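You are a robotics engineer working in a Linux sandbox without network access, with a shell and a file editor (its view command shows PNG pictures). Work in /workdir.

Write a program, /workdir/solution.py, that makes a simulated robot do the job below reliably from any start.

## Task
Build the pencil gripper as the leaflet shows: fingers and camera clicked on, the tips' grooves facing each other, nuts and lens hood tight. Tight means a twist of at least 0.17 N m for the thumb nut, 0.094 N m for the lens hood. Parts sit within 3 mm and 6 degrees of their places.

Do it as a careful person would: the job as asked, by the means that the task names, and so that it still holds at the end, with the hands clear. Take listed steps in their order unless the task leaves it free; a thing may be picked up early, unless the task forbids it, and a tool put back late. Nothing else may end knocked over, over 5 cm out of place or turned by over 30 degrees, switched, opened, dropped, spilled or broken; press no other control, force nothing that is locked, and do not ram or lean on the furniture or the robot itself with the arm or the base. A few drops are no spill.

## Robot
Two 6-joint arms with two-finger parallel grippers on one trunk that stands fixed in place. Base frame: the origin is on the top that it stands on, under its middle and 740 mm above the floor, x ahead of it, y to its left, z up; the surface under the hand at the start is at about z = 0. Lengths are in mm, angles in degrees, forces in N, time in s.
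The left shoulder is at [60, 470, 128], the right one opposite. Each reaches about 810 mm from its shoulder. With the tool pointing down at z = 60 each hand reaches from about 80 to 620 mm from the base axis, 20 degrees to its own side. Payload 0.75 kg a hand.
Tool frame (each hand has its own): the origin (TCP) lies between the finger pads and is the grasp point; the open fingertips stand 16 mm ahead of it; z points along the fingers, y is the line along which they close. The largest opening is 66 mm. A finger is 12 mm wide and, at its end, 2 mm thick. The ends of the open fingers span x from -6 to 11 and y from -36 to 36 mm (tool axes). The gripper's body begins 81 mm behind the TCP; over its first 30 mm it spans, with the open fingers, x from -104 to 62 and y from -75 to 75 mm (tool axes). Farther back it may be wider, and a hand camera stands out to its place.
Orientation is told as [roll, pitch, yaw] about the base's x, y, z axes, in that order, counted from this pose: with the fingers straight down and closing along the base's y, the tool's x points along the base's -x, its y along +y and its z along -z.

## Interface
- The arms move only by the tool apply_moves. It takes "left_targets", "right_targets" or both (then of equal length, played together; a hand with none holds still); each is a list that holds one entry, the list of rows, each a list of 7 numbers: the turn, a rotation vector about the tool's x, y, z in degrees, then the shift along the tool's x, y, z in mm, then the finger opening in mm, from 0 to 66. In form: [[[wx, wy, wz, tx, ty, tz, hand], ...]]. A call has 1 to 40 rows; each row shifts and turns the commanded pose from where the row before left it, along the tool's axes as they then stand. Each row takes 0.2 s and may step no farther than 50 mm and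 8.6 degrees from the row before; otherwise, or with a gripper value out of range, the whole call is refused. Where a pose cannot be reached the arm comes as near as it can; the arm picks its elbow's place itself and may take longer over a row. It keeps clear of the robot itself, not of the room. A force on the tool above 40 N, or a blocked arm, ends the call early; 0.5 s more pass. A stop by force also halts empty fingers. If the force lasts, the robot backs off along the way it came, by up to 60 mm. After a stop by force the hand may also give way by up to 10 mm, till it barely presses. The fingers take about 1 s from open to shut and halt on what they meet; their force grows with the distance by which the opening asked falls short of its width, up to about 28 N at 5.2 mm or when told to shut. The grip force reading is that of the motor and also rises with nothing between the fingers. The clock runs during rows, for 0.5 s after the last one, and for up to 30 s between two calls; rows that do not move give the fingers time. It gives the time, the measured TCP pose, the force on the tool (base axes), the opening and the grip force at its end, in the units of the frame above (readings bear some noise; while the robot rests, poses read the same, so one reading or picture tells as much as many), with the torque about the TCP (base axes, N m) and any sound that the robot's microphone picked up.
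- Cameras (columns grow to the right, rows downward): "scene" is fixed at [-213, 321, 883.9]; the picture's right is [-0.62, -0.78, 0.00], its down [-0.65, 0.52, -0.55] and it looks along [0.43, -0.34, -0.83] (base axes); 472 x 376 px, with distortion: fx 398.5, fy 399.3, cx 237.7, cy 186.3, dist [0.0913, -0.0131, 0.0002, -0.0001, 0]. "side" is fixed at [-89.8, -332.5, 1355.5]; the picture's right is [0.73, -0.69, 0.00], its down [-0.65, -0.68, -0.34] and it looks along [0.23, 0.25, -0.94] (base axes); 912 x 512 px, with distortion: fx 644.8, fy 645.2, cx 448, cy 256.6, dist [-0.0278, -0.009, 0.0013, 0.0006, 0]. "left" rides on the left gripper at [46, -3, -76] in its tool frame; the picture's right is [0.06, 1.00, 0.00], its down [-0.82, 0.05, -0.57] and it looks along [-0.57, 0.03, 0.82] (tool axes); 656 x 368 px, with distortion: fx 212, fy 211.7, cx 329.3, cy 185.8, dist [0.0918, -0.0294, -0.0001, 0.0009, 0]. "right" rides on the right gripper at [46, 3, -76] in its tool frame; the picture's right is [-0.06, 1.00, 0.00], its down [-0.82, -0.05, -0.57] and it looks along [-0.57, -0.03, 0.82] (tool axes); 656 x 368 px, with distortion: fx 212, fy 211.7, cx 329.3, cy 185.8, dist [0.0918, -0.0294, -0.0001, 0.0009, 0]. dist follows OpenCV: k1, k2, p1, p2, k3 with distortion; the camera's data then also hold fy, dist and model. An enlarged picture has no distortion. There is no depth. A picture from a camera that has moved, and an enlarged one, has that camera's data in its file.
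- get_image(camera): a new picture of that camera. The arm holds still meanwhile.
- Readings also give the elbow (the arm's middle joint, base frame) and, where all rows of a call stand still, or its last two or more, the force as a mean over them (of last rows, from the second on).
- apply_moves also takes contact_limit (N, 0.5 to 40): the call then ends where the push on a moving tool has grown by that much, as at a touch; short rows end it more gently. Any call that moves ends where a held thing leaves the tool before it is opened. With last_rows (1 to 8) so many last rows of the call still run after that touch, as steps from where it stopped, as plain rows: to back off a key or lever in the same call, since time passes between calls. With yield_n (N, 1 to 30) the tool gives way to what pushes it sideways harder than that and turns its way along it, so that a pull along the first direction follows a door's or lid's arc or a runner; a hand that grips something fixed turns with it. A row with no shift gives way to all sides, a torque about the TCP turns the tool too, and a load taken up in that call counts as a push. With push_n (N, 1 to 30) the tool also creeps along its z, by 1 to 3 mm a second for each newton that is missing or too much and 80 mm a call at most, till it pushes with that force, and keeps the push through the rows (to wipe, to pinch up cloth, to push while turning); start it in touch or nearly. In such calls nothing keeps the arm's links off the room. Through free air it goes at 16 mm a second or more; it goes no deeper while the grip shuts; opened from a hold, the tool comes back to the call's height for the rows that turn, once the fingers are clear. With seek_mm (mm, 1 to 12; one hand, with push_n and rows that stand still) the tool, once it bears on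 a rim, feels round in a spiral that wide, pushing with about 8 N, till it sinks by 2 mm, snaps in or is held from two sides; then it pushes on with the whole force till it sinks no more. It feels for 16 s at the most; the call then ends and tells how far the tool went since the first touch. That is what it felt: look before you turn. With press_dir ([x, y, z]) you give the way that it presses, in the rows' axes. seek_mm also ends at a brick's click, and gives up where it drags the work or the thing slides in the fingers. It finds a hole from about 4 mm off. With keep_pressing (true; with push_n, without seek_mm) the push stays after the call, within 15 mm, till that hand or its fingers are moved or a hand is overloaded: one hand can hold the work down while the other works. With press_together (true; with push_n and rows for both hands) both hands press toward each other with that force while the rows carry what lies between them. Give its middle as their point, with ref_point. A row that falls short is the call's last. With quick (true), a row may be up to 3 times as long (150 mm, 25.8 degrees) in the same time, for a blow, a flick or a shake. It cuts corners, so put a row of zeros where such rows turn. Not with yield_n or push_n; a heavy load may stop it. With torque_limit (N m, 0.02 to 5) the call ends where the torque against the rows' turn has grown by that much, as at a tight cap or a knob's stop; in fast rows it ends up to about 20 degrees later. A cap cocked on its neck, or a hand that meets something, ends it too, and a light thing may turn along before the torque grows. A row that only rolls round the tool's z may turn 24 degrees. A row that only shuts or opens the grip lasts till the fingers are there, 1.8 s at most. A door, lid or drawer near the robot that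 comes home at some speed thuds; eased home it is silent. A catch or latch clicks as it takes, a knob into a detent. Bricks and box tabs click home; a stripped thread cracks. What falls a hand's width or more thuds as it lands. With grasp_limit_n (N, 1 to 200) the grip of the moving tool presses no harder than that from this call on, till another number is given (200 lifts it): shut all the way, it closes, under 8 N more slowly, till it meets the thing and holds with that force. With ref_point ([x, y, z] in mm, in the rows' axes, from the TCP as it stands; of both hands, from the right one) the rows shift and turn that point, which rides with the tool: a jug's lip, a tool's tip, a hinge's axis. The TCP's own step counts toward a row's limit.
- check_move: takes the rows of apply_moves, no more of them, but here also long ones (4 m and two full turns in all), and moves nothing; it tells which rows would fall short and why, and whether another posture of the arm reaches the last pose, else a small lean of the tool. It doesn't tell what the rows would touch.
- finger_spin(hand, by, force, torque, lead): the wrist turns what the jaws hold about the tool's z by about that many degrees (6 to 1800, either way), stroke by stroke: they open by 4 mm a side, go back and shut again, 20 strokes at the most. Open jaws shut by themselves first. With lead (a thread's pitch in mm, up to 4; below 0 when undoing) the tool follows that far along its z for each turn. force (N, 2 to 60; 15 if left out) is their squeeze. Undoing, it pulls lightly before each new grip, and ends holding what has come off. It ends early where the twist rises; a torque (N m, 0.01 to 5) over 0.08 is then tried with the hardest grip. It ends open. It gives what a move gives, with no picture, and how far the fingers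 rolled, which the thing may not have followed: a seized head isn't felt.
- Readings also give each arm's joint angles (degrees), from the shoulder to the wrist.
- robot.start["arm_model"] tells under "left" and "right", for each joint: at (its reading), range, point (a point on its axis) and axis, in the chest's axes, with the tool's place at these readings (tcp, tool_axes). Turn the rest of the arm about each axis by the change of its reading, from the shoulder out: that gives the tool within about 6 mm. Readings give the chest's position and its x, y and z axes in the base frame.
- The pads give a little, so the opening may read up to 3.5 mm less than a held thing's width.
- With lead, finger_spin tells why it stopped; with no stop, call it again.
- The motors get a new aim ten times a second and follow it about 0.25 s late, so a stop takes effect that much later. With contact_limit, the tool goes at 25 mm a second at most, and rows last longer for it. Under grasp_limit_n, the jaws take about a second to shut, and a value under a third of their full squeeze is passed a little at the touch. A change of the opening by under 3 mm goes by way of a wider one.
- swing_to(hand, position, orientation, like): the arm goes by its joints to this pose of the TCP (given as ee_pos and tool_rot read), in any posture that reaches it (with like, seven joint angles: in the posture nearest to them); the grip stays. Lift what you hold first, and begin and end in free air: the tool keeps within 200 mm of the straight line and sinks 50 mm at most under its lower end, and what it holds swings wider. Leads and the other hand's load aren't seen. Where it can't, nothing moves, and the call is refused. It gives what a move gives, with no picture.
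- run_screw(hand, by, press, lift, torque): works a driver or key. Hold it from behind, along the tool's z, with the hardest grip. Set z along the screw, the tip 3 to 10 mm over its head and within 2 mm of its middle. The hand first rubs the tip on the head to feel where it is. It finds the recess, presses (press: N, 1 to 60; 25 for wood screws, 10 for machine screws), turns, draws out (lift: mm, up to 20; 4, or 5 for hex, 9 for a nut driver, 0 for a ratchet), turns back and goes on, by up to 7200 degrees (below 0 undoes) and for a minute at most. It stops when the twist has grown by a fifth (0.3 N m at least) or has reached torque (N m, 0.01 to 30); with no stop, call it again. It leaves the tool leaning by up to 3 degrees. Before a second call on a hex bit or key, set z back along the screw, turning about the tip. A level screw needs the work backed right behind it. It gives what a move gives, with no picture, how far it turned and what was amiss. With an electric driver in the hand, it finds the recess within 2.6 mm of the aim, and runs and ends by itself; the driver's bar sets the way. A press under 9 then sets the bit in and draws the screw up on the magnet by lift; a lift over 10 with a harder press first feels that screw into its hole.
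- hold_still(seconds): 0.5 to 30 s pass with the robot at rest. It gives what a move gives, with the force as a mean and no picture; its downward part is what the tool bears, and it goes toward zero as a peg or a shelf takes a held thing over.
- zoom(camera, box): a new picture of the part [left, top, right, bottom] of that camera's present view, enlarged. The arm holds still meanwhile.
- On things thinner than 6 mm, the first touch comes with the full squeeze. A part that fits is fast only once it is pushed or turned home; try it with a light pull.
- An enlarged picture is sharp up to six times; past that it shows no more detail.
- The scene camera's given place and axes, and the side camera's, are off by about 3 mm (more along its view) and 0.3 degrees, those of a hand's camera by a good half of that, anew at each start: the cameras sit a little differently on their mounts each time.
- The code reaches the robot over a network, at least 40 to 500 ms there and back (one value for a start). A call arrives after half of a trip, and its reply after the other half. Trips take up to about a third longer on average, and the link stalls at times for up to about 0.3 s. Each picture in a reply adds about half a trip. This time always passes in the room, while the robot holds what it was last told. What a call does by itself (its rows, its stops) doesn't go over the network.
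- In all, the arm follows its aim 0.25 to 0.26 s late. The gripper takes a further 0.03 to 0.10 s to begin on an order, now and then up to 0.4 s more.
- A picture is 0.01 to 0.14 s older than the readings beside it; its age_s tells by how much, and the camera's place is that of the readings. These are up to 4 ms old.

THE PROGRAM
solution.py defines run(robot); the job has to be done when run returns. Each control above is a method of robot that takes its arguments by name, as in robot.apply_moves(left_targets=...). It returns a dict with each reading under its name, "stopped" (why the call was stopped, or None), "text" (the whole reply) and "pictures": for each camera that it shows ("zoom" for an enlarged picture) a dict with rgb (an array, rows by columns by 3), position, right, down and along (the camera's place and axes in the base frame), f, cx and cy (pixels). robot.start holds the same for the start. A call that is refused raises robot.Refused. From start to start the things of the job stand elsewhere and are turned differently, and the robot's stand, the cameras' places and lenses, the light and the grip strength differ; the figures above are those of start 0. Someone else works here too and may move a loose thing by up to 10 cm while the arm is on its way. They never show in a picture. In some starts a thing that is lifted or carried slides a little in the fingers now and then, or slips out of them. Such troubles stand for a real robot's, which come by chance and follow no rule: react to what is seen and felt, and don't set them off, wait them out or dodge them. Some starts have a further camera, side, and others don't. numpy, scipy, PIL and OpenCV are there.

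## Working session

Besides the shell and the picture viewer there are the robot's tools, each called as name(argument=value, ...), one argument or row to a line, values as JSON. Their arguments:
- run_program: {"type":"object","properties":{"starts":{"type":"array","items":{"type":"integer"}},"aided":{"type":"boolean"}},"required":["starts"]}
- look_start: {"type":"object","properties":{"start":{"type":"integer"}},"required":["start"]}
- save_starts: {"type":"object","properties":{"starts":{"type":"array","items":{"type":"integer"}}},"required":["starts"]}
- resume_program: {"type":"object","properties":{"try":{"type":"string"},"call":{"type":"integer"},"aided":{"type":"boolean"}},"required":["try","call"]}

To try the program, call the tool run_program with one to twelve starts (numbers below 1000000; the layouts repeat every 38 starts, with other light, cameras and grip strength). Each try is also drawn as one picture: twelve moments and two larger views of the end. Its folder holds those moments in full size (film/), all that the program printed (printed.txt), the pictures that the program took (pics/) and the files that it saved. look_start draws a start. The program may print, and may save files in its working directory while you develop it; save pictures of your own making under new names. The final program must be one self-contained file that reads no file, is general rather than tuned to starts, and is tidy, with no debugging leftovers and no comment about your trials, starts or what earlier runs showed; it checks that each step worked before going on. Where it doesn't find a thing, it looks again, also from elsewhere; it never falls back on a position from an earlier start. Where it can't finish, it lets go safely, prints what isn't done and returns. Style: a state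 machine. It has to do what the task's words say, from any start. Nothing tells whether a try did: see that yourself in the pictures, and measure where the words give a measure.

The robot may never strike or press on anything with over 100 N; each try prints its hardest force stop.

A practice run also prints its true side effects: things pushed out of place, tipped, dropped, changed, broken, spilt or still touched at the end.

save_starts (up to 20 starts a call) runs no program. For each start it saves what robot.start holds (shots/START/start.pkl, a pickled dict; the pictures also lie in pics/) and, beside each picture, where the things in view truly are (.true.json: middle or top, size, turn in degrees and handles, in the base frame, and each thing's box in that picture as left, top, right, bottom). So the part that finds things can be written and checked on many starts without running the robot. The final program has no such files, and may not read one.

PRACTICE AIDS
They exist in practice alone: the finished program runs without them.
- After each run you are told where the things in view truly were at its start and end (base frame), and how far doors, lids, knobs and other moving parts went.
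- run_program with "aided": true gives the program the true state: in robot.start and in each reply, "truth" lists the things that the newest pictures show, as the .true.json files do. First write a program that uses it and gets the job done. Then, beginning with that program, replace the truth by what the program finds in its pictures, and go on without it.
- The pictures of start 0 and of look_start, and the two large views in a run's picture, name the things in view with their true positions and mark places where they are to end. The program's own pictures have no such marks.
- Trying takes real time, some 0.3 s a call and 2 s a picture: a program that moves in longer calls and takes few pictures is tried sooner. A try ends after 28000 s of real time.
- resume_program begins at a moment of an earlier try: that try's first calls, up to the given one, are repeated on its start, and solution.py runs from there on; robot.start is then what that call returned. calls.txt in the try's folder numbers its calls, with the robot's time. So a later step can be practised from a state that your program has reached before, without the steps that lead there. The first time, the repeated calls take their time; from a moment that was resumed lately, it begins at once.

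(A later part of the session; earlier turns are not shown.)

```bash
cd /workdir/dev && cat p_parts.py
```

```text
from p_arm import *

# ---------------------------------------------------------------- the kit
# The axes of the base: x along its studs, y toward the camera post, z up. A part's origin is under its middle.

PLATE = rect(110, 56, corner=8)


def block(w, d, low, high, tint, x=0.0, y=0.0, **more):
    return solid(prism(rect(w, d, x, y), low, high), tint, **more)


def tube(outer, inner, low, high, tint, **more):
    return solid(prism(disc(outer), low, high), tint, [prism(disc(inner), low, high)], **more)


def plate(low, high, tint, openings, bore=6.7, rounding=0.45, **more):
    holes = [disc(bore, x, 0, 16) for x in (-46, 46)] + openings
    return solid(prism(PLATE, low, high), tint, [prism(hole, low, high) for hole in holes], rounding=rounding, **more)


def base_shape():
    return (block(150, 116, 0, 7.5, 'black', y=8, rounding=0.5, weight=0.25)
            + solid(prism(disc(40, sides=12), 7.5, 22), 'metal', weight=0)
            + solid(prism(PLATE, 21.7, 28), 'metal', rounding=0.45)
            + block(25.9, 33, 21.7, 27.8, 'metal', y=44.5, rounding=0.45)
            + solid(tenon(10.05, 10.05, 0, 48.1, 27.8, 43.9, 1.5, 2.35), 'metal')
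            + solid(prism(rect(36.7, 36.7), 28, 32.8), 'black', [prism(rect(31.3, 31.3), 28, 32.8)], rounding=0.3)
            + block(9.05, 42.8, 28, 35.7, 'white', x=28, pockets=[prism(rect(3.2, 37, 28), 29, 35.7)])
            + sum(solid(pin(5.75, x, 28, 93.1, 0.85, 1.6), 'metal') for x in (-46.05, 46.05))
            + sum(solid(prism(disc(9, x, y, 12), 7.5, 9), 'metal', foot=0) for x in (-64.1, 64.1) for y in (-40.05, 40.05)))


def board_shape():
    return block(2.5, 36, 0, 26, 'green') + sum(
        block(1.5, 10, 9, 22, 'black', x=2 * k, y=-7 * k) + block(1.8, 9.9, 12.8, 16.9, 'metal', x=2.15 * k, y=8 * k)
        for k in (-1, 1))


def motor_shape():
    return (block(29.8, 29.8, 0, 6.2, 'metal', rounding=1.2, top=0) + block(29.8, 29.8, 6.2, 23.8, 'black', rounding=1.2)
            + block(29.8, 29.8, 23.8, 30.3, 'metal', rounding=1.2, foot=0) + solid(pin(5.8, 0, 30.3, 56, 1.4, 2.3), 'metal'))


def guide_shape():
    return (plate(0, 5, 'blue', [disc(8, sides=16)], top=0)
            + plate(5, 16, 'blue', [rect(76.3, 48.4)], foot=0)
            + sum(block(21, 18.75, 5, 14.9, 'blue', x=x, rounding=0.45) for x in (-27.7, 27.7)))


def pinion_shape():
    tooth = [(9.2, -1.1), (11.85, -1.1), (13.75, -0.48), (13.75, 0.48), (11.85, 1.1), (9.2, 1.1)]
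    teeth = np.concatenate([tooth @ rot((0, 0, angle * DEG))[:2, :2].T for angle in range(15, 360, 30)])
    return solid(prism(teeth, 0, 10), 'brass', [prism(disc(7), 0, 10)])


def jaw_shape():
    tooth = [(-2.02, -2.22), (-0.54, -6.6), (0.54, -6.6), (2.02, -2.22)]
    teeth = [(x + 2 * np.pi * k, y) for k in range(-4, 5) for x, y in tooth]
    return (solid(prism(np.array([(-32, 6.5), (-32, -2.22), *teeth, (32, -2.22), (32, 6.5)]), 0, 9.9), 'grey')
            + solid(tenon(12, 9, -16, 2.1, 9.9, 34, 1.45, 2.35), 'grey'))


def finger_shape():
    return (block(18.75, 15.7, 0, 16.7, 'white', y=10, rounding=0.65) + block(12, 19.1, 0, 16.7, 'white', y=-7.3, rounding=0.65)
            + solid(tenon(8, 12, 0, -8.95, 16.7, 52, 1.45, 2.25), 'white'))


def tip_shape():
    head = np.array([(-7.35, 15.7), (7.35, 15.7), (7.35, 19.15), (4.2, 23), (7.35, 26.9), (7.35, 30), (-2.1, 30), (-7.35, 23.9)])
    return (block(14.4, 18.1, 0, 15.7, 'red', rounding=0.6, top=0)
            + solid([np.insert(head, 1, y, axis=1) for y in (9.2, -9.2)], 'red', rounding=0.3))


class Kind:
    """A sort of thing. It looks the same again after a turn of period degrees (0: it is round), and, if it flips, upside down.
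    A grip is a point between the pads, the axis along which they close, and the width there; rough grips only serve to lay it
    elsewhere. It comes upright, on its rest if it has one; tipped over, one of its downs points at the table.
    tight is the twist in N m that a threaded part needs."""

    def __init__(self, name, shape, period, grips=(), rough=(), downs=(), flips=False, rest=None, tight=0.0):
        self.name, self.shape, self.period, self.grips, self.rough = name, shape, period, grips, rough
        self.rest, self.tight, self.threaded = rest, tight, tight > 0
        self.tints = [shape.tints[0]] + (rest.tints if rest else [])
        self.low, self.high = shape.corners().min(0), shape.corners().max(0)
        self.centre, self.radius = (self.low + self.high) / 2, norm(self.high - self.low) / 2
        self.turns = [at(yaw=angle) for angle in range(0, 360, period or 15)]
        self.likes = self.turns + [pose(2 * self.centre) @ DOWN @ turn for turn in self.turns if flips]
        tips = [aligning(down, (0, 0, -1)) for down in downs]
        self.lays = [at(z=-rest.low[2] if rest else 0)] + [at(z=-carry(T, shape.corners())[:, 2].min()) @ T for T in tips]

    def shape_at(self, lay):
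        return self.shape + self.rest.shape if self.rest and lay is self.lays[0] else self.shape


HOLDER = Kind('board holder', block(40.1, 56, -5, 7.65, 'wood', rounding=0.45), 180)
STAND = Kind('cover stand', block(70.1, 40.3, -12, 0, 'wood'), 180)
PEDESTAL = Kind('pedestal', solid(prism(disc(222, sides=8) @ rot((0, 0, np.pi / 8))[:2, :2], 0, 12), 'black')
                + solid(prism(disc(150, sides=12), 12, 170), 'black'), 360)
POLE = Kind('pole', solid(prism(disc(116, sides=12), 0, 45), 'grey') + block(76, 76, 45, 85, 'black')
            + sum(block(56, 56, z, z + 100, 'black') for z in range(85, 585, 100)), 360)
BASE = Kind('base', base_shape(), 360)
BOARD = Kind('driver board', board_shape(), 180, [(0, 0, 17, 'y', 36), (3.6, 0, 17, 'y', 36)], [(0, 0, 13, 'z', 26)],
             [(1, 0, 0)], rest=HOLDER)
MOTOR = Kind('motor', motor_shape(), 90, [(0, 0, 19, 'y', 29.8)], [(0, 0, 28, 'z', 56)], [(1, 0, 0)])
RING = Kind('light ring', plate(0, 8, 'mint', [rect(76, 48.1)], 6.4), 180, [(0, 0, 7.4, 'y', 56)],
            [(x, 0, 7.4, 'y', 56) for x in (-35, 35)] + [(0, y, 7.4, 'y', 4) for y in (-26, 26)], flips=True)
SHELL = Kind('motor shell', plate(0, 24, 'black', [rect(76.1, 48.1)], 6.9), 180, [(0, 0, 15, 'y', 56)],
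             [(x, 0, 18, 'y', 56) for x in (-35, 35)] + [(0, y, 12, 'z', 24) for y in (-24, 24)], [(1, 0, 0), (0, 1, 0)], True)
GUIDE = Kind('jaw guide', guide_shape(), 180, [(0, 0, 9, 'y', 56)],
             [(x, 0, 8, 'y', 56) for x in (-35, 35)] + [(0, y, 8, 'z', 16) for y in (-24, 24)], [(1, 0, 0), (0, 1, 0), (0, 0, 1)])
PINION = Kind('pinion', pinion_shape(), 30, [(0, 0, 8, 'y', 26.8)], [], [(1, 0, 0)], True)
JAW = Kind('toothed jaw', jaw_shape(), 360, [(-16, 2.1, 21, 'y', 9), (-16, 2.1, 21, 'x', 12), (-16, -0.2, 21, 'x', 12)],
           [(10, 1, 4.95, 'z', 9.9), (10, 0, 7, 'y', 13.1)], [(0, 1, 0), (0, -1, 0.1)])
COVER = Kind('slotted cover', plate(0, 6, 'metal', [rect(57.8, 10.6, 0, y) for y in (-19.1, 19.1)] + [disc(16.75)], 6.8, 0.3),
             180, [(0, 0, 3.5, 'y', 56), (0, 0, 7.2, 'y', 56)], [(x, 0, 7.2, 'y', 56) for x in (-35, 35)], [(0, 0, -1)], True, STAND)
BEARING = Kind('ball bearing', tube(15.5, 7.15, 0, 9.5, 'metal', rounding=0.5) + tube(13.7, 9.65, 9.5, 9.55, 'red', foot=0)
               + tube(13.7, 9.65, -0.05, 0, 'red', top=0), 0, [(0, 0, 10, 'y', 15.5)], [(0, 0, 4.75, 'z', 9.6)], [(1, 0, 0)], True)
NUT = Kind('thumb nut', solid(prism(disc(13.7), 0, 12.15), 'brass') + tube(23.7, 6.6, 12.15, 24, 'brass'), 0,
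           [(0, 0, 16, 'y', 23.7)], [(0, 0, 12, 'z', 24)], [(1, 0, 0), (0.93, 0, -0.38), (0, 0, 1)], tight=0.17)
FINGER = Kind('gripper finger', finger_shape(), 360,
              [(0, 10, 11, 'x', 18.75), (0, -8.95, 29, 'x', 8), (0, -8.95, 29, 'y', 12), (0, 0.5, 10, 'y', 34.7)],
              [(0, 10, 8.35, 'z', 16.7)], [(0.98, -0.17, 0.07), (-0.98, -0.17, 0.07), (0, 1, 0), (0, -1, 0), (0, 0.85, 0.53)])
TIP = Kind('grooved tip', tip_shape(), 360, [(0, 0, 15, 'y', 18.3), (0, 0, 12, 'x', 14.6), (0, 0, 24, 'x', 14.7)],
           [(2, 0, 15, 'z', 30)], [(1, 0, 0), (-1, 0, 0), (0, 1, 0), (0, -1, 0)])
POST = Kind('camera post', block(18.75, 18.75, 0, 40, 'orange', rounding=1.05) + solid(tenon(8.95, 8.95, 0, 0, 40, 49, 1.45, 2.2), 'orange'),
            90, [(0, 0, 31, 'y', 18.75)], [(0, 0, 24.5, 'z', 49)], [(1, 0, 0)])
CAMERA = Kind('camera', solid(prism(rect(28.05, 28.05, corner=4.25), 0, 23.9), 'grey', rounding=0.25)
              + solid(pin(11.45, 0, 23.9, 30.7, 0.9, 1.2), 'black'), 90, [(0, 0, 16, 'y', 28)], [(0, 0, 15.35, 'z', 30.7)],
              [(1, 0, 0), (0.6, 0, 0.8), (0, 0, 1)])
HOOD = Kind('lens hood', tube(21.8, 12.45, 0, 13.9, 'black'), 0, [(0, 0, 8.5, 'y', 21.8)], [(0, 0, 6.95, 'z', 13.9)],
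            [(1, 0, 0)], True, tight=0.094)
PLATES, SLIDING = (RING, SHELL, GUIDE, COVER), (JAW, FINGER, TIP)


class Step:
    """A part's seat on the base. It first meets what takes it entry mm above that, and comes to bear bears mm above it.
    What takes it is the part of step on, or the base. lead is the point of the part that has to be placed best,
    to within play mm. The finger ends may meet the assembly over the last sink mm.
    free is the doubt that a part's way to slide or turn adds, slack how far it may seem to be off its seat."""

    def __init__(self, kind, seat, entry, on=None, lead=(0, 0, 0), play=0.5, bears=0.0, sink=0.0, clicks=False):
        self.kind, self.seat, self.entry, self.on, self.lead = kind, seat, entry, on, np.array(lead, float)
        self.play, self.bears, self.sink, self.clicks = play, bears, sink, clicks
        self.hover, self.fastens = entry + 10 + 0.3 * kind.radius, clicks or kind.threaded
        slides, turns = kind in SLIDING, kind.period < 90
        self.free = spread((1.5 * slides, 0, 0), (0, 0, 6 * (kind is PINION)))
        self.slack = np.r_[7 if slides and kind is not TIP else 2.2, 2.2, 2.5, np.array([5.5, 5.5, 180 if turns else 5]) * DEG]


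STEPS = [Step(BOARD, at(28, 0, 28), 7.7, play=0.3),
         Step(MOTOR, at(0, 0, 28), 4.8, play=0.4),
         Step(RING, at(0, 0, 28), 65.1, play=0.4),
         Step(SHELL, at(0, 0, 36), 57.1),
         Step(GUIDE, at(0, 0, 60), 33.1),
         Step(PINION, at(0, 0, 65), 19, on=1),
         Step(JAW, at(0, 16.9, 65), 11, on=4, play=0.35),
         Step(JAW, at(0, -16.9, 65, 180), 11, on=4, play=0.35),
         Step(COVER, at(0, 0, 76), 23, bears=2.5, sink=2.5),
         Step(BEARING, at(0, 0, 75), 9, on=1, play=0.35, bears=3.5, sink=3),
         Step(NUT, at(-46, 0, 82), 11.1, bears=6),
         Step(NUT, at(46, 0, 82), 11.1, bears=6),
         Step(FINGER, at(-16, 9, 87), 12, on=6, lead=(0, 10, 0), bears=1, clicks=True),
         Step(FINGER, at(16, -9, 87, 180), 12, on=7, lead=(0, 10, 0), bears=1, clicks=True),
         Step(TIP, at(-16, 0, 123), 16, on=12),
         Step(TIP, at(16, 0, 123, 180), 16, on=13),
         Step(POST, at(0, 48.1, 28), 15.9),
         Step(CAMERA, at(0, 48.1, 68.6), 8.4, on=16, bears=1, clicks=True),
         Step(HOOD, at(0, 48.1, 92.5), 6.8, on=17, bears=3)]
KINDS = [BASE, *dict.fromkeys(step.kind for step in STEPS)]


# ---------------------------------------------------------------- the gripper

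def finger_rings(levels):
    return [ring(rect(front - back, outer - inner, (front + back) / 2, (inner + outer) / 2), z)
            for z, back, front, inner, outer in levels]


FINGER_END = solid(finger_rings([(-30, -17.4, 17.55, 4.35, 22.35), (16, -1.37, 8.63, -0.1, 1.55)]), 'black', foot=0)
FINGER_ROOT = solid(finger_rings([(-70, -22, 27, 4, 32), (-52, -26, 31, 4, 34), (-44, -23, 28.5, 4, 34),
                                  (-38, -20, 24, 4, 32), (-30, -17, 15, 4, 24)]), 'black', weight=0)
PADS = pose((3, 0, 12))


def both_fingers(shape, width):
    one = shape.placed(at(y=width / 2))
    return one + one.placed(np.diag([1.0, -1, 1, 1]))
```

```bash
cd /workdir/dev && cat p_find.py; cat x_debug.py
```

```text
from p_sight import *

# ---------------------------------------------------------------- finding things

def likely_places(picture, kind, colours, free, scale):
    """Pixels round which edges of all directions and the kind's tints lie thick; scale is in pixels to the mm."""
    gx, gy = (cv2.Scharr(cv2.resize(picture.tone, colours.shape[1::-1], interpolation=cv2.INTER_AREA), -1, *way) / 32
              for way in ((1, 0), (0, 1)))
    tensor = np.dstack([(gx * gx).sum(2), (gx * gy).sum(2), (gy * gy).sum(2)])
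    tinted = cv2.dilate(np.max([likeness(colours, tint) for tint in kind.tints], 0), np.ones((3, 3)))
    weight, size = free * tinted / (tensor[..., 0] + tensor[..., 2] + 0.1), 0.45 * kind.radius * scale / COARSE
    xx, xy, yy = cv2.GaussianBlur(tensor * weight[..., None], (0, 0), size, borderType=cv2.BORDER_CONSTANT).transpose(2, 0, 1)
    corner = ((xx + yy) / 2 - np.hypot((xx - yy) / 2, xy)) * size
    vs, us = np.nonzero((corner >= cv2.dilate(corner, np.ones((2 * int(size) + 1,) * 2))) & (corner > 0.12))
    return (np.c_[us, vs][np.argsort(-corner[vs, us])[:6]] + 0.5) * COARSE - 0.5


def on_plane(picture, camera, pixel, height):
    ray = camera[:3, :3] @ np.r_[picture.rays(pixel), 1]
    return camera[:3, 3] + ray * (height - camera[2, 3]) / ray[2]


class Sighting:
    """A fit of a kind that lies on the table in one of its lays, or is propped (lay None).
    Of two readings of one place, that with more edges to show is worth more."""

    def __init__(self, kind, T, fit, score, lay):
        self.kind, self.T, self.fit, self.score, self.lay = kind, T, fit, score, lay
        self.worth = (score - FOUND) * np.sqrt(fit.length)

    def enter(self, eye, picture, thing=None):
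        """Makes it a thing of the cell, or what is known of this thing."""
        thing = thing or eye.cell.add(self.kind, self.T, 0)
        thing.put_down(None, self.T, spread(50, 30) if self.lay is None else on_table(self.T, 50, 30), self.lay is None)
        thing.score, thing.resting = self.score, self.kind.rest is not None and self.lay is self.kind.lays[0]
        eye.accept(picture, thing, self.fit, self.kind.centre, self.kind.radius)
        return thing


def table_sightings(eye, picture, screen, kind, pixel, lay):
    """Tries the kind near the pixel, lying in this way and turned every way."""
    camera, shape, centre, trials = eye.place(picture), kind.shape_at(lay), carry(lay, kind.centre), []
    spot = on_plane(picture, camera, pixel, centre[2])
    size = kind.radius * picture.f / norm(spot - camera[:3, 3])
    shrink, period = int(np.clip(size / 22, 2, 5)), 360 if lean_of(lay) > 1 else kind.period
    for yaw in np.linspace(0, period, int(period * DEG * size / (2.6 * shrink)) + 1, endpoint=False):
        T = at(*spot[:2], 0, yaw) @ at(*-centre[:2]) @ lay
        for score, shift, _ in slide(picture, shape, inv(camera) @ T, 0.8 * size + 8, screen, shrink, 1):
            if score > 0.33:
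                trials.append((score, pose(on_plane(picture, camera, pixel + shift, centre[2]) - spot) @ T))
    for _, T in sorted(trials, key=lambda trial: -trial[0])[:4]:
        H = adjoint(inv(T)) @ eye.frame.motion()
        doubt = H @ eye.cell.estimate.cov @ H.T + on_table(T, 6, 8)
        fit = refine(picture, shape, inv(camera) @ T, inv(camera) @ T, doubt, screen, 3 + 2 * shrink, 4)
        yield Sighting(kind, T, fit, eye.rate(picture, shape, fit, screen), lay)


def ranked(sightings):
    return sorted((each for each in sightings if each.worth > 0), key=lambda each: -each.worth)


def see_again(eye, picture):
    """Sees again the known things in the picture. Tells which of them should show well and don't."""
    missing = []
    for thing in sorted(eye.cell.lying(), key=lambda thing: -thing.kind.radius):
        share = eye.in_view(picture, thing)
        if share > 0.6 and eye.recognise(picture, thing) < 0.25 and share > 0.9:
            missing.append(thing)
    return missing


def scan(eye, picture, wanted, tipped=()):
    """Adds things of the wanted kinds, of which some may have tipped over.
    A thing of a poor score gives way to a better reading of the same place."""
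    cell = eye.cell
    colours, scale = eye.colours(picture, picture.coarse()), picture.f / eye.frame.pose()[2, 3]
    for small in (False, True):
        doubtful = [thing for thing in cell.lying() if thing.score < SURE and thing.kind.radius <= 50]
        screen = eye.screen(picture, doubtful)
        free = 1 - cv2.dilate(covered(picture, screen), np.ones((3, 3)))
        if small:
            free *= 1 - too_broad(clutter(eye, picture, screen))
        for each in ranked(each for kind in wanted if (kind.radius <= 50) == small
                           for pixel in likely_places(picture, kind, colours, free, scale)
                           for lay in (kind.lays if kind in tipped else kind.lays[:1])
                           for each in table_sightings(eye, picture, screen, kind, pixel, lay)):
            centre = carry(eye.place(picture) @ each.fit.T, each.kind.centre)
            rivals = [thing for thing in cell.things if thing.holds(centre, 4)]
            if all(thing in doubtful and thing.score < each.score - 0.03 for thing in rivals):
                cell.things = [thing for thing in cell.things if thing not in rivals]
                each.enter(eye, picture)


def sides_of(kind, step):
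    """Directions, step radians apart, from which the kind can be seen; those that look alike count once."""
    index = np.arange(int(4 * np.pi / step ** 2)) + 0.5
    z, angle = 1 - 2 * index / len(index), index * np.pi * (3 - np.sqrt(5))
    likes, kept = np.array(kind.likes)[:, :3, :3], np.zeros((0, 3))
    for way in np.c_[np.sqrt(1 - z * z) * np.cos(angle), np.sqrt(1 - z * z) * np.sin(angle), z]:
        if not (kept @ (likes @ way).T > np.cos(0.7 * step)).any():
            kept = np.r_[kept, [way]]
    return kept


def unexplained(picture, known):
    """The picture with little heed for the edges of the known shape."""
    marks = np.zeros(picture.size[::-1], np.uint8)
    us, vs = picture.project(outline(known, SAME, picture, None, 2)[0]).round().astype(int).clip(0, picture.size - 1).T
    marks[vs, us] = 1
    return picture.heeding(1 - 0.75 * cv2.dilate(marks, round_kernel(7)))


def propped_sightings(eye, picture, screen, kind, spot):
    """Tries the kind with its middle near the spot, turned every way in space. The picture heeds no known edges."""
    camera, middle, trials = eye.place(picture), pose(kind.centre), []
    spot, shape = carry(inv(camera), spot), kind.shape.placed(inv(middle))
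    size = kind.radius * picture.f / norm(spot)
    shrink = int(np.clip(size / 14, 1, 10))
    for way in sides_of(kind, 0.3):
        facing = aligning(way, -unit(spot))
        for score, shift, spin in slide(picture, shape, pose(spot) @ facing, 0.7 * size + 8, None, shrink, 1, np.arange(0, 360, 10) * DEG):
            trials.append((score, shifted_in_view(picture, pose(spot, rot(unit(spot) * spin)) @ facing, shift)))
    for _, T in sorted(trials, key=lambda trial: -trial[0])[:8]:
        doubt = spread((4, 4, 0.06 * norm(spot)), 12, middle @ aligning((0, 0, 1), unit(T[:3, 3]) @ T[:3, :3]))
        T = start = T @ inv(middle)
        for reach in (4 + 2 * shrink, 6):
            fit = refine(picture, kind.shape, T, start, doubt, screen, reach, 4)
            T = fit.T
        yield Sighting(kind, camera @ T, fit, eye.rate(picture, kind.shape, fit, screen, False), None)


def propped_guesses(eye, picture, kind, terrain):
    """The few places of a panorama where the kind most likely lies on other things."""
    known, camera, sightings = eye.screen(picture), eye.place(picture), []
    picture = unexplained(picture, known)
    colours = eye.colours(picture, picture.coarse())
    free = cv2.resize(picture.heed ** 2, colours.shape[1::-1], interpolation=cv2.INTER_AREA) * (1 - too_broad(clutter(eye, picture, known)))
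    for pixel in likely_places(picture, kind, colours, free, picture.f / (camera[2, 3] - 40)):
        for height in (15, 65, 110, 150):
            spot = on_plane(picture, camera, pixel, height)
            if terrain.clearance(ring(disc(kind.radius), 0) + spot, 12) < 25 + 0.5 * kind.radius:
                sightings += [each for each in propped_sightings(eye, picture, known, kind, spot) if terrain.bears(kind, each.T, 20)]
    best = []
    for each in sorted(sightings, key=lambda each: -each.score):
        if each.score > 0.3 and all(norm(carry(each.T, kind.centre) - carry(other.T, kind.centre)) > 30 for other in best):
            best.append(each)
    return best[:3]


def study(eye, kind, T, terrain):
    """Looks closely where the kind seems to lie at T, and enters the best reading: on the table, or on other things."""
    picture, middle = eye.aim(carry(T, kind.shape.corners()), 20 + 0.3 * kind.radius), carry(T, kind.centre)
    see_again(eye, picture)
    screen, pixel = eye.screen(picture), picture.project(carry(inv(eye.place(picture)), middle))
    lying = ranked(each for lay in kind.lays for each in table_sightings(eye, picture, screen, kind, pixel, lay))
    propped = ranked(each for each in propped_sightings(eye, unexplained(picture, screen), screen, kind, middle)
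                     if terrain.bears(kind, each.T, 8) and all(each.fit.quality > other.fit.quality + 0.05 for other in lying[:1]))
    return any(each.enter(eye, picture) for each in ranked(lying[:1] + propped[:1])[:1])


def confirm(eye, part):
    """Looks closely at a loose part and at its neighbours. Tells whether it is there, be it turned or tipped over."""
    kind, picture = part.kind, eye.aim(part.corners(), 22)
    looser = spread(3, 6, pose(kind.centre)) if part.propped else on_table(part.pose(), 6, 10)
    fit, screen = eye.refit(picture, part, [(SAME, looser)]), eye.screen(picture, [part])
    score = max(eye.rate(picture, part.shape(), fit, screen, not part.propped), fit.quality - CLEAR + FOUND)
    pixel = picture.project(carry(inv(eye.place(picture)), part.middle()))
    others = ranked(each for lay in kind.lays if not part.propped for each in table_sightings(eye, picture, screen, kind, pixel, lay))
    if others and others[0].worth > 1.15 * Sighting(kind, None, fit, score, None).worth:
        others[0].enter(eye, picture, part)
    elif score < FOUND or not eye.see(picture, part, fit=fit):
        return False
    for thing in eye.cell.lying():
        if thing is not part and thing.kind is not BASE and eye.in_view(picture, thing) > 0.6:
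            eye.recognise(picture, thing)
    return True


def round_kernel(size):
    return cv2.getStructuringElement(cv2.MORPH_ELLIPSE, (size, size))


def clutter(eye, picture, known):
    """The coarse pixels that show neither bare table, nor a mere line on it, nor the known shape."""
    edges = norm(np.dstack([cv2.Scharr(picture.tone, -1, 1, 0), cv2.Scharr(picture.tone, -1, 0, 1)])) / 32 > 0.4
    busy = cv2.resize(edges.astype(np.float32), tuple(picture.size // COARSE), interpolation=cv2.INTER_AREA) > 0.3
    busy |= likeness(eye.colours(picture, picture.coarse()), 'table') < 0.2
    busy = (busy & (cv2.dilate(covered(picture, known), round_kernel(11)) == 0)).astype(np.uint8)
    return cv2.morphologyEx(cv2.morphologyEx(busy, cv2.MORPH_CLOSE, round_kernel(17)), cv2.MORPH_OPEN, round_kernel(13))


def too_broad(busy):
    """The clutter that is too broad to be a small part, as a printed card is."""
    core = (cv2.blur(busy.astype(np.float32), (61, 31)) > 0.8).astype(np.uint8)
    return cv2.dilate(core, np.ones((35, 65))) * cv2.morphologyEx(busy, cv2.MORPH_CLOSE, round_kernel(31))


class Ground:
    """Where the table has been seen bare, and where something stands that is none of the known things."""
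    CORNER, SIZE, STEP = np.array([-200, -900]), np.array([1100, 1800]), 4

    def __init__(self):
        self.seen, self.bare = np.zeros((2, *self.SIZE // self.STEP), bool)
        self.height = self.wall = np.zeros(self.seen.shape, np.float32)

    def mark(self, eye, picture, camera):
        busy = clutter(eye, picture, sum(thing.shape().placed(inv(camera) @ thing.pose()) for thing in eye.cell.things))
        cells = (np.indices(self.seen.shape).transpose(1, 2, 0) + 0.5) * self.STEP + self.CORNER
        pixels = picture.project(carry(inv(camera), np.pad(cells, ((0, 0), (0, 0), (0, 1)))))
        seen = picture.inside(pixels, 12)
        self.seen |= seen
        self.bare |= seen & (picture.sample(pixels / COARSE, cv2.dilate(busy, round_kernel(3)))[..., 0] == 0)
        self.rebuild()

    def rebuild(self):
        """Unknown things are taken to be as high as a tall part. Behind the last bare place, a card may lean."""
        rows = np.arange(len(self.bare), dtype=np.float32)[:, None]
        last = np.where(self.seen.any(0), (self.bare * rows).max(0, keepdims=True), len(rows)).astype(np.float32)
        last = cv2.morphologyEx(last, cv2.MORPH_OPEN, np.ones((1, 21)))
        self.wall = np.clip((rows - np.maximum(last, (440 - self.CORNER[0]) / self.STEP)) * self.STEP * 1.85, 0, 268)
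        self.height = np.maximum(self.wall, 60 * (self.seen & ~self.bare & (self.wall == 0)))
        self.height = np.maximum(self.height, cv2.dilate(self.wall * (self.wall > 65), np.ones((5, 5))))

    def walled(self, point):
        return self.wall[tuple(np.clip((point[:2] - self.CORNER) // self.STEP, 0, np.array(self.wall.shape) - 1).astype(int))] > 25


def covered(picture, shape):
    """The coarse pixels that the shape, given in the camera's axes, covers."""
    width, height = picture.size // COARSE
    pixels = (np.dstack(np.meshgrid(np.arange(width), np.arange(height))).reshape(-1, 2) + 0.5) * COARSE - 0.5
    return (shape.cast(picture.rays(pixels))[1] >= 0).reshape(height, width).astype(np.float32)


class Cell:
    """The robot and all that it knows of its table."""

    def __init__(self, robot):
        self.link, self.estimate, self.ground, self.things = Link(robot), Estimate(), Ground(), []
        self.arms = self.link.arms = [Arm(self.link, self.estimate, side) for side in ('left', 'right')]
        for arm in self.arms:
            arm.eye = Eye(self, arm)
            self.add(PEDESTAL, at(*arm.shoulder[:2, 3]), 0)
        self.add(POLE, at(), 0)

    def add(self, kind, T, doubt):
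        self.things.append(Thing(self.estimate, kind, None, T, doubt))
        return self.things[-1]

    def lying(self):
        """The base and the loose parts."""
        return [thing for thing in self.things if thing.parent is None and (thing.kind.grips or thing.kind is BASE)]

    def take_up(self, part, arm, turn, hold):
        """The fingers have shut on the part: they centre it and square it, and leave the rest of its pose as it was.
        From here on its axes are those of the turn of its symmetry that the hold goes by."""
        if part.resting:
            self.add(part.kind.rest, part.pose(), on_table(part.pose(), 1.5, 2))
        off = twist_between(PADS, inv(arm.pose()) @ part.pose() @ turn @ hold @ PADS) * (1, 0, 1, 0, 1, 0)
        part.resting, part.held = False, True
        part.put(arm.tool, twisted(PADS, off) @ inv(hold @ PADS), spread(0.1, 0.3))
        part.loosen(in_hand(part, 0.4, 1.0))
from p_job import *
# dev only: trace to trace.txt, overlays to ov_*.jpg, states to state_*.pkl / pic_*.gz
import os,sys,time,pickle,gzip
np.set_printoptions(precision=2,suppress=True,linewidth=200)
_T=open('trace.txt','w');_N=[0,0,0.];_T0=time.process_time()
def say(*a): print(f'[{_N[0]}]',*a,file=_T,flush=True)
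def tw(t): return np.r_[t[:3],t[3:]/DEG].round(2)
_call=Link.call
def call(self,name,**k):
    r=_call(self,name,**k);_N[0]+=1
    if name in('apply_moves','finger_spin','hold_still','swing_to'):
        s=k.get('hand') or ('left' if 'left_targets' in k else 'right');a=[x for x in self.arms if x.side==s][0]
        more=[l for l in r['text'].split('\n') if not l.startswith(('left','right','chest','t:','stops so far','chest'))]
        qc=solve_joints(a.sign,inv(a.shoulder)@a.command)
        say('    ',name[:5],s[0],len(k.get(s+'_targets',[[]])[0]),a.pose()[:3,3].round(1),'lag',wrap(qc-a.joints).round(2),'F',a.force.round(1),'' if not any(t.parent is a.tool for t in _C[0].things) else 'h %.1f'%[t for t in _C[0].things if t.parent is a.tool][0].pose()[2,3],'Mz',r[s+'_wrist_torque'][2],'w',a.width,'g',r[s+'_grasp_force'],{x:v for x,v in k.items() if not x.endswith('targets') and name!='swing_to'} or '',*more)
    return r
Link.call=call
def dots(im,p,shape,X,screen,sp,c):
    for u,v in p.project(carry(X,outline(shape,X,p,screen,sp)[0])).round().astype(int):
        if 0<=v<im.shape[0] and 0<=u<im.shape[1]: im[v,u]=c
def bright(p): return (255*(p.rgb/255.)**.7).astype(np.uint8)
def save(im,name): _N[1]+=1;cv2.imwrite(f'ov_{_N[0]:04d}_{_N[1]:03d}_{name.split()[-1]}.jpg',im[...,::-1],[1,92])
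def draw(picture,shape,T,screen,name,T0=None):
    im=bright(picture)
    if T0 is not None: dots(im,picture,shape,T0,screen,7,(255,0,255))
    dots(im,picture,shape,T,screen,3,(0,255,255));save(im,name)
_refit=Eye.refit
def refit(self,picture,thing,*a):
    T0=thing.pose();c0=self.cell.estimate.cov[thing.slot,thing.slot].copy();f=_refit(self,picture,thing,*a)
    if abs(c0-self.cell.estimate.cov[thing.slot,thing.slot]).max()>0: say('  LOOSE fit',thing.kind.name,tw(twist_between(T0,self.place(picture)@f.T)))
    return f
Eye.refit=refit
def logged(name):
    fn=getattr(Eye,name)
    def g(self,picture,thing,*a,fit=None):
        T0=inv(self.place(picture))@thing.pose();a=list(a)
        if a and isinstance(a[-1],Fit): fit=a.pop()
        f=fit or self.fit(picture,thing);sc=self.screen(picture,[thing]);r=fn(self,picture,thing,*a,fit=f)
        if picture.size[0]!=STRIP[0]:
            say('  fit',self.name,thing.kind.name,'q %.2f n %d f %.0f'%(f.quality,f.length,picture.f),'moved',tw(twist_between(T0,f.T)),'score %.2f'%r if name=='recognise' else '')
            if name=='see' and (thing.kind is not BASE or f.quality<.6): draw(picture,thing.shape(),f.T,sc,thing.kind.name,T0)
        return r
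    setattr(Eye,name,g)
logged('see');logged('recognise')
_enter=Sighting.enter
def enter(self,eye,picture,thing=None):
    r=_enter(self,eye,picture,thing)
    if picture.size[0]!=STRIP[0] or _J[0].base:
        say('  SIGHTED',self.kind.name,'lay',None if self.lay is None else [l is self.lay for l in self.kind.lays].index(True),r.middle().round(),'up',r.pose()[2,:3],'score %.2f q %.2f'%(self.score,self.fit.quality))
        if picture.size[0]!=STRIP[0]: draw(picture,r.shape(),self.fit.T,None,'new'+self.kind.name.split()[-1])
    return r
Sighting.enter=enter
_confirm=confirm
def confirm(eye,part):
    r=_confirm(eye,part)
    if not r: p=_P[0];draw(p,part.shape(),inv(eye.place(p))@part.pose(),None,'gone'+part.kind.name.split()[-1])
    return r
_pg=propped_guesses
def propped_guesses(eye,p,kind,terrain):
    t=time.process_time();r=_pg(eye,p,kind,terrain);im=bright(p)
    for g in r: dots(im,p,kind.shape,g.fit.T,None,2,(255,255,0))
    say('  guesses %.0fs'%(time.process_time()-t),[(carry(g.T,kind.centre).round().tolist(),round(float(g.score),2)) for g in r])
    if r: save(im,'guess')
    return r
_study=study
def study(eye,kind,T,terrain):
    r=_study(eye,kind,T,terrain)
    if not r: p=_P[0];draw(p,kind.shape,inv(eye.place(p))@T,None,'none'+kind.name.split()[-1]);say('  STUDY none',carry(T,kind.centre).round())
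    return r
_proof=proof
def proof(*a):
    r=_proof(*a)
    if sys._getframe(1).f_code.co_name=='examine': say('  proof %.2f'%r)
    return r
_scan=scan
def scan(eye,p,*a,**k):
    _scan(eye,p,*a,**k);im=bright(p)
    for t in eye.cell.lying(): dots(im,p,t.shape(),inv(eye.place(p))@t.pose(),None,2,(0,255,255))
    save(im,'pan')
def groundmap(c):
    G=c.ground;im=np.dstack([np.minimum(G.height*3,255),G.bare*90,G.seen*90]).astype(np.uint8);im=cv2.resize(im,None,fx=2,fy=2,interpolation=0)
    for t in c.things: cv2.polylines(im,[((cv2.convexHull(t.corners()[:,:2].astype(np.float32))[:,0]-G.CORNER)/2)[:,::-1].astype(np.int32)],True,(255,255,255))
    cv2.imwrite(f'ground_{_N[0]:04d}.png',im[::-1,::-1][70:480,140:-140,::-1])
def calib(a): say('  calib',a.side,a.links.offsets.round(2),tw(twist_between(a.shoulder,a.stand.local)),tw(twist_between(a.mount,a.camera.local)),tw(twist_between(np.eye(4),a.tool.local)))
_C=[None];_J=[None];_P=[None];_S=[''];_ci=Cell.__init__;_ji=Job.__init__
def ci(self,robot): _C[0]=self;_ci(self,robot)
def ji(self,robot): _J[0]=self;_ji(self,robot)
Cell.__init__=ci;Job.__init__=ji
def traced(name):
    f=getattr(Job,name)
    def g(self,*a):
        e=self.errand;_S[0]=name;st=self.step if self.remaining() else None
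        say('==',name,STEPS.index(st) if st else 19,'cpu %.0f'%time.process_time(),*a)
        if name in('approach','grasp') or name=='carry' and e.take.opening is None: say('   plan',e.arm.side,e.part.kind.name,e.part.pose()[:3,3].round(),'tilt %.0f'%lean_of(e.part.pose()),'cost %.1f'%e.cost,'lean %.0f'%lean_of(e.hold.tool),'w %.1f'%e.hold.width,'open',e.take.opening,e.put and e.put.opening,'ROUGH'*e.hold.rough,'yaw %.0f'%yaw_of(e.grasp_pose()@DOWN),'RELAY %s'%e.spot[:3,3].round() if e.spot is not None else '')
        if name in('insert','press','release','start_thread','centre') and e.part.held: say('   part vs seat',tw(twist_between(self.place(),e.part.pose())),'in hand',tw(twist_between(inv(e.hold.tool),e.part.local)))
        r=f(self,*a)
        if name=='verify' and st in self.mounted: say('   MOUNTED',e.part.kind.name,tw(twist_between(st.seat,e.part.local)),'base',self.base.pose()[:3,3],'%.2f'%yaw_of(self.base.pose()));calib(e.arm)
        if name in('survey','search'): say('   things',[(t.kind.name.split()[-1],*map(int,t.pose()[:2,3]),round(float(t.score),2)) for t in self.cell.lying() if name=='survey' or t.kind is st.kind]);groundmap(self.cell)
        return r
    setattr(Job,name,g)
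for n in 'survey search calibrate choose approach grasp review carry rethink set_down lay_aside align insert wiggle press centre start_thread run_down tighten release verify inspect finish recover back_off return_to_thread let_go report'.split(): traced(n)

KN={k.name:k for k in globals().copy().values() if isinstance(k,Kind)}
class P(pickle.Pickler):
    def persistent_id(s,o):
        if isinstance(o,Kind) and KN.get(o.name) is o: return o.name
        if isinstance(o,Step): return 'step %d'%STEPS.index(o)
        if o is _C[0].link.robot: return 'robot'
        if isinstance(o,type) and globals().get(o.__name__) is o: return 'class '+o.__name__
    def reducer_override(s,o):
        if isinstance(o,Picture): return object.__new__,(Picture,),{k:v for k,v in o.__dict__.items() if k in('f','centre','size','read','turn')}
        if isinstance(o,Eye): return object.__new__,(Eye,),dict(o.__dict__,data={'dist':o.data['dist']})
        if isinstance(o,Thing): return object.__new__,(Thing,),dict(o.__dict__,relief=None)
        if type(o).__name__ in globals() and globals()[type(o).__name__] is type(o): return object.__new__,(type(o),),o.__dict__
        return NotImplemented
def load(f,robot):
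    class U(pickle.Unpickler):
        def persistent_load(s,i): return robot if i=='robot' else globals()[i[6:]] if i.startswith('class ') else STEPS[int(i[5:])] if i.startswith('step ') else KN[i]
    return U(gzip.open(f,'rb')).load()
def dump(o,f):
    try:
        with gzip.open(f,'wb',1) as g: P(g).dump(o)
    except Exception as x: say('no state',x)
_choose=Job.choose
def choose(self):
    f=f'state_{_N[0]}.gz';os.path.exists(f) or dump(self,f);return _choose(self)
Job.choose=choose
def kept(name):
    fn=getattr(Eye,name)
    def g(self,*a,**k):
        p=_P[0]=fn(self,*a,**k);dump((_J[0],self,p,cv2.imencode('.jpg',p.rgb,[1,98,cv2.IMWRITE_JPEG_SAMPLING_FACTOR,0x111111])[1],_S[0]),f'pic_{_N[0]}.gz');return p
    setattr(Eye,name,g)
kept('aim');kept('panorama')
def resume(robot,f):
    j=_J[0]=load(f,robot);_C[0]=j.cell;_N[0]=int(f.split('_')[-1][:-3]);j.survey=j.choose;j.run()
```

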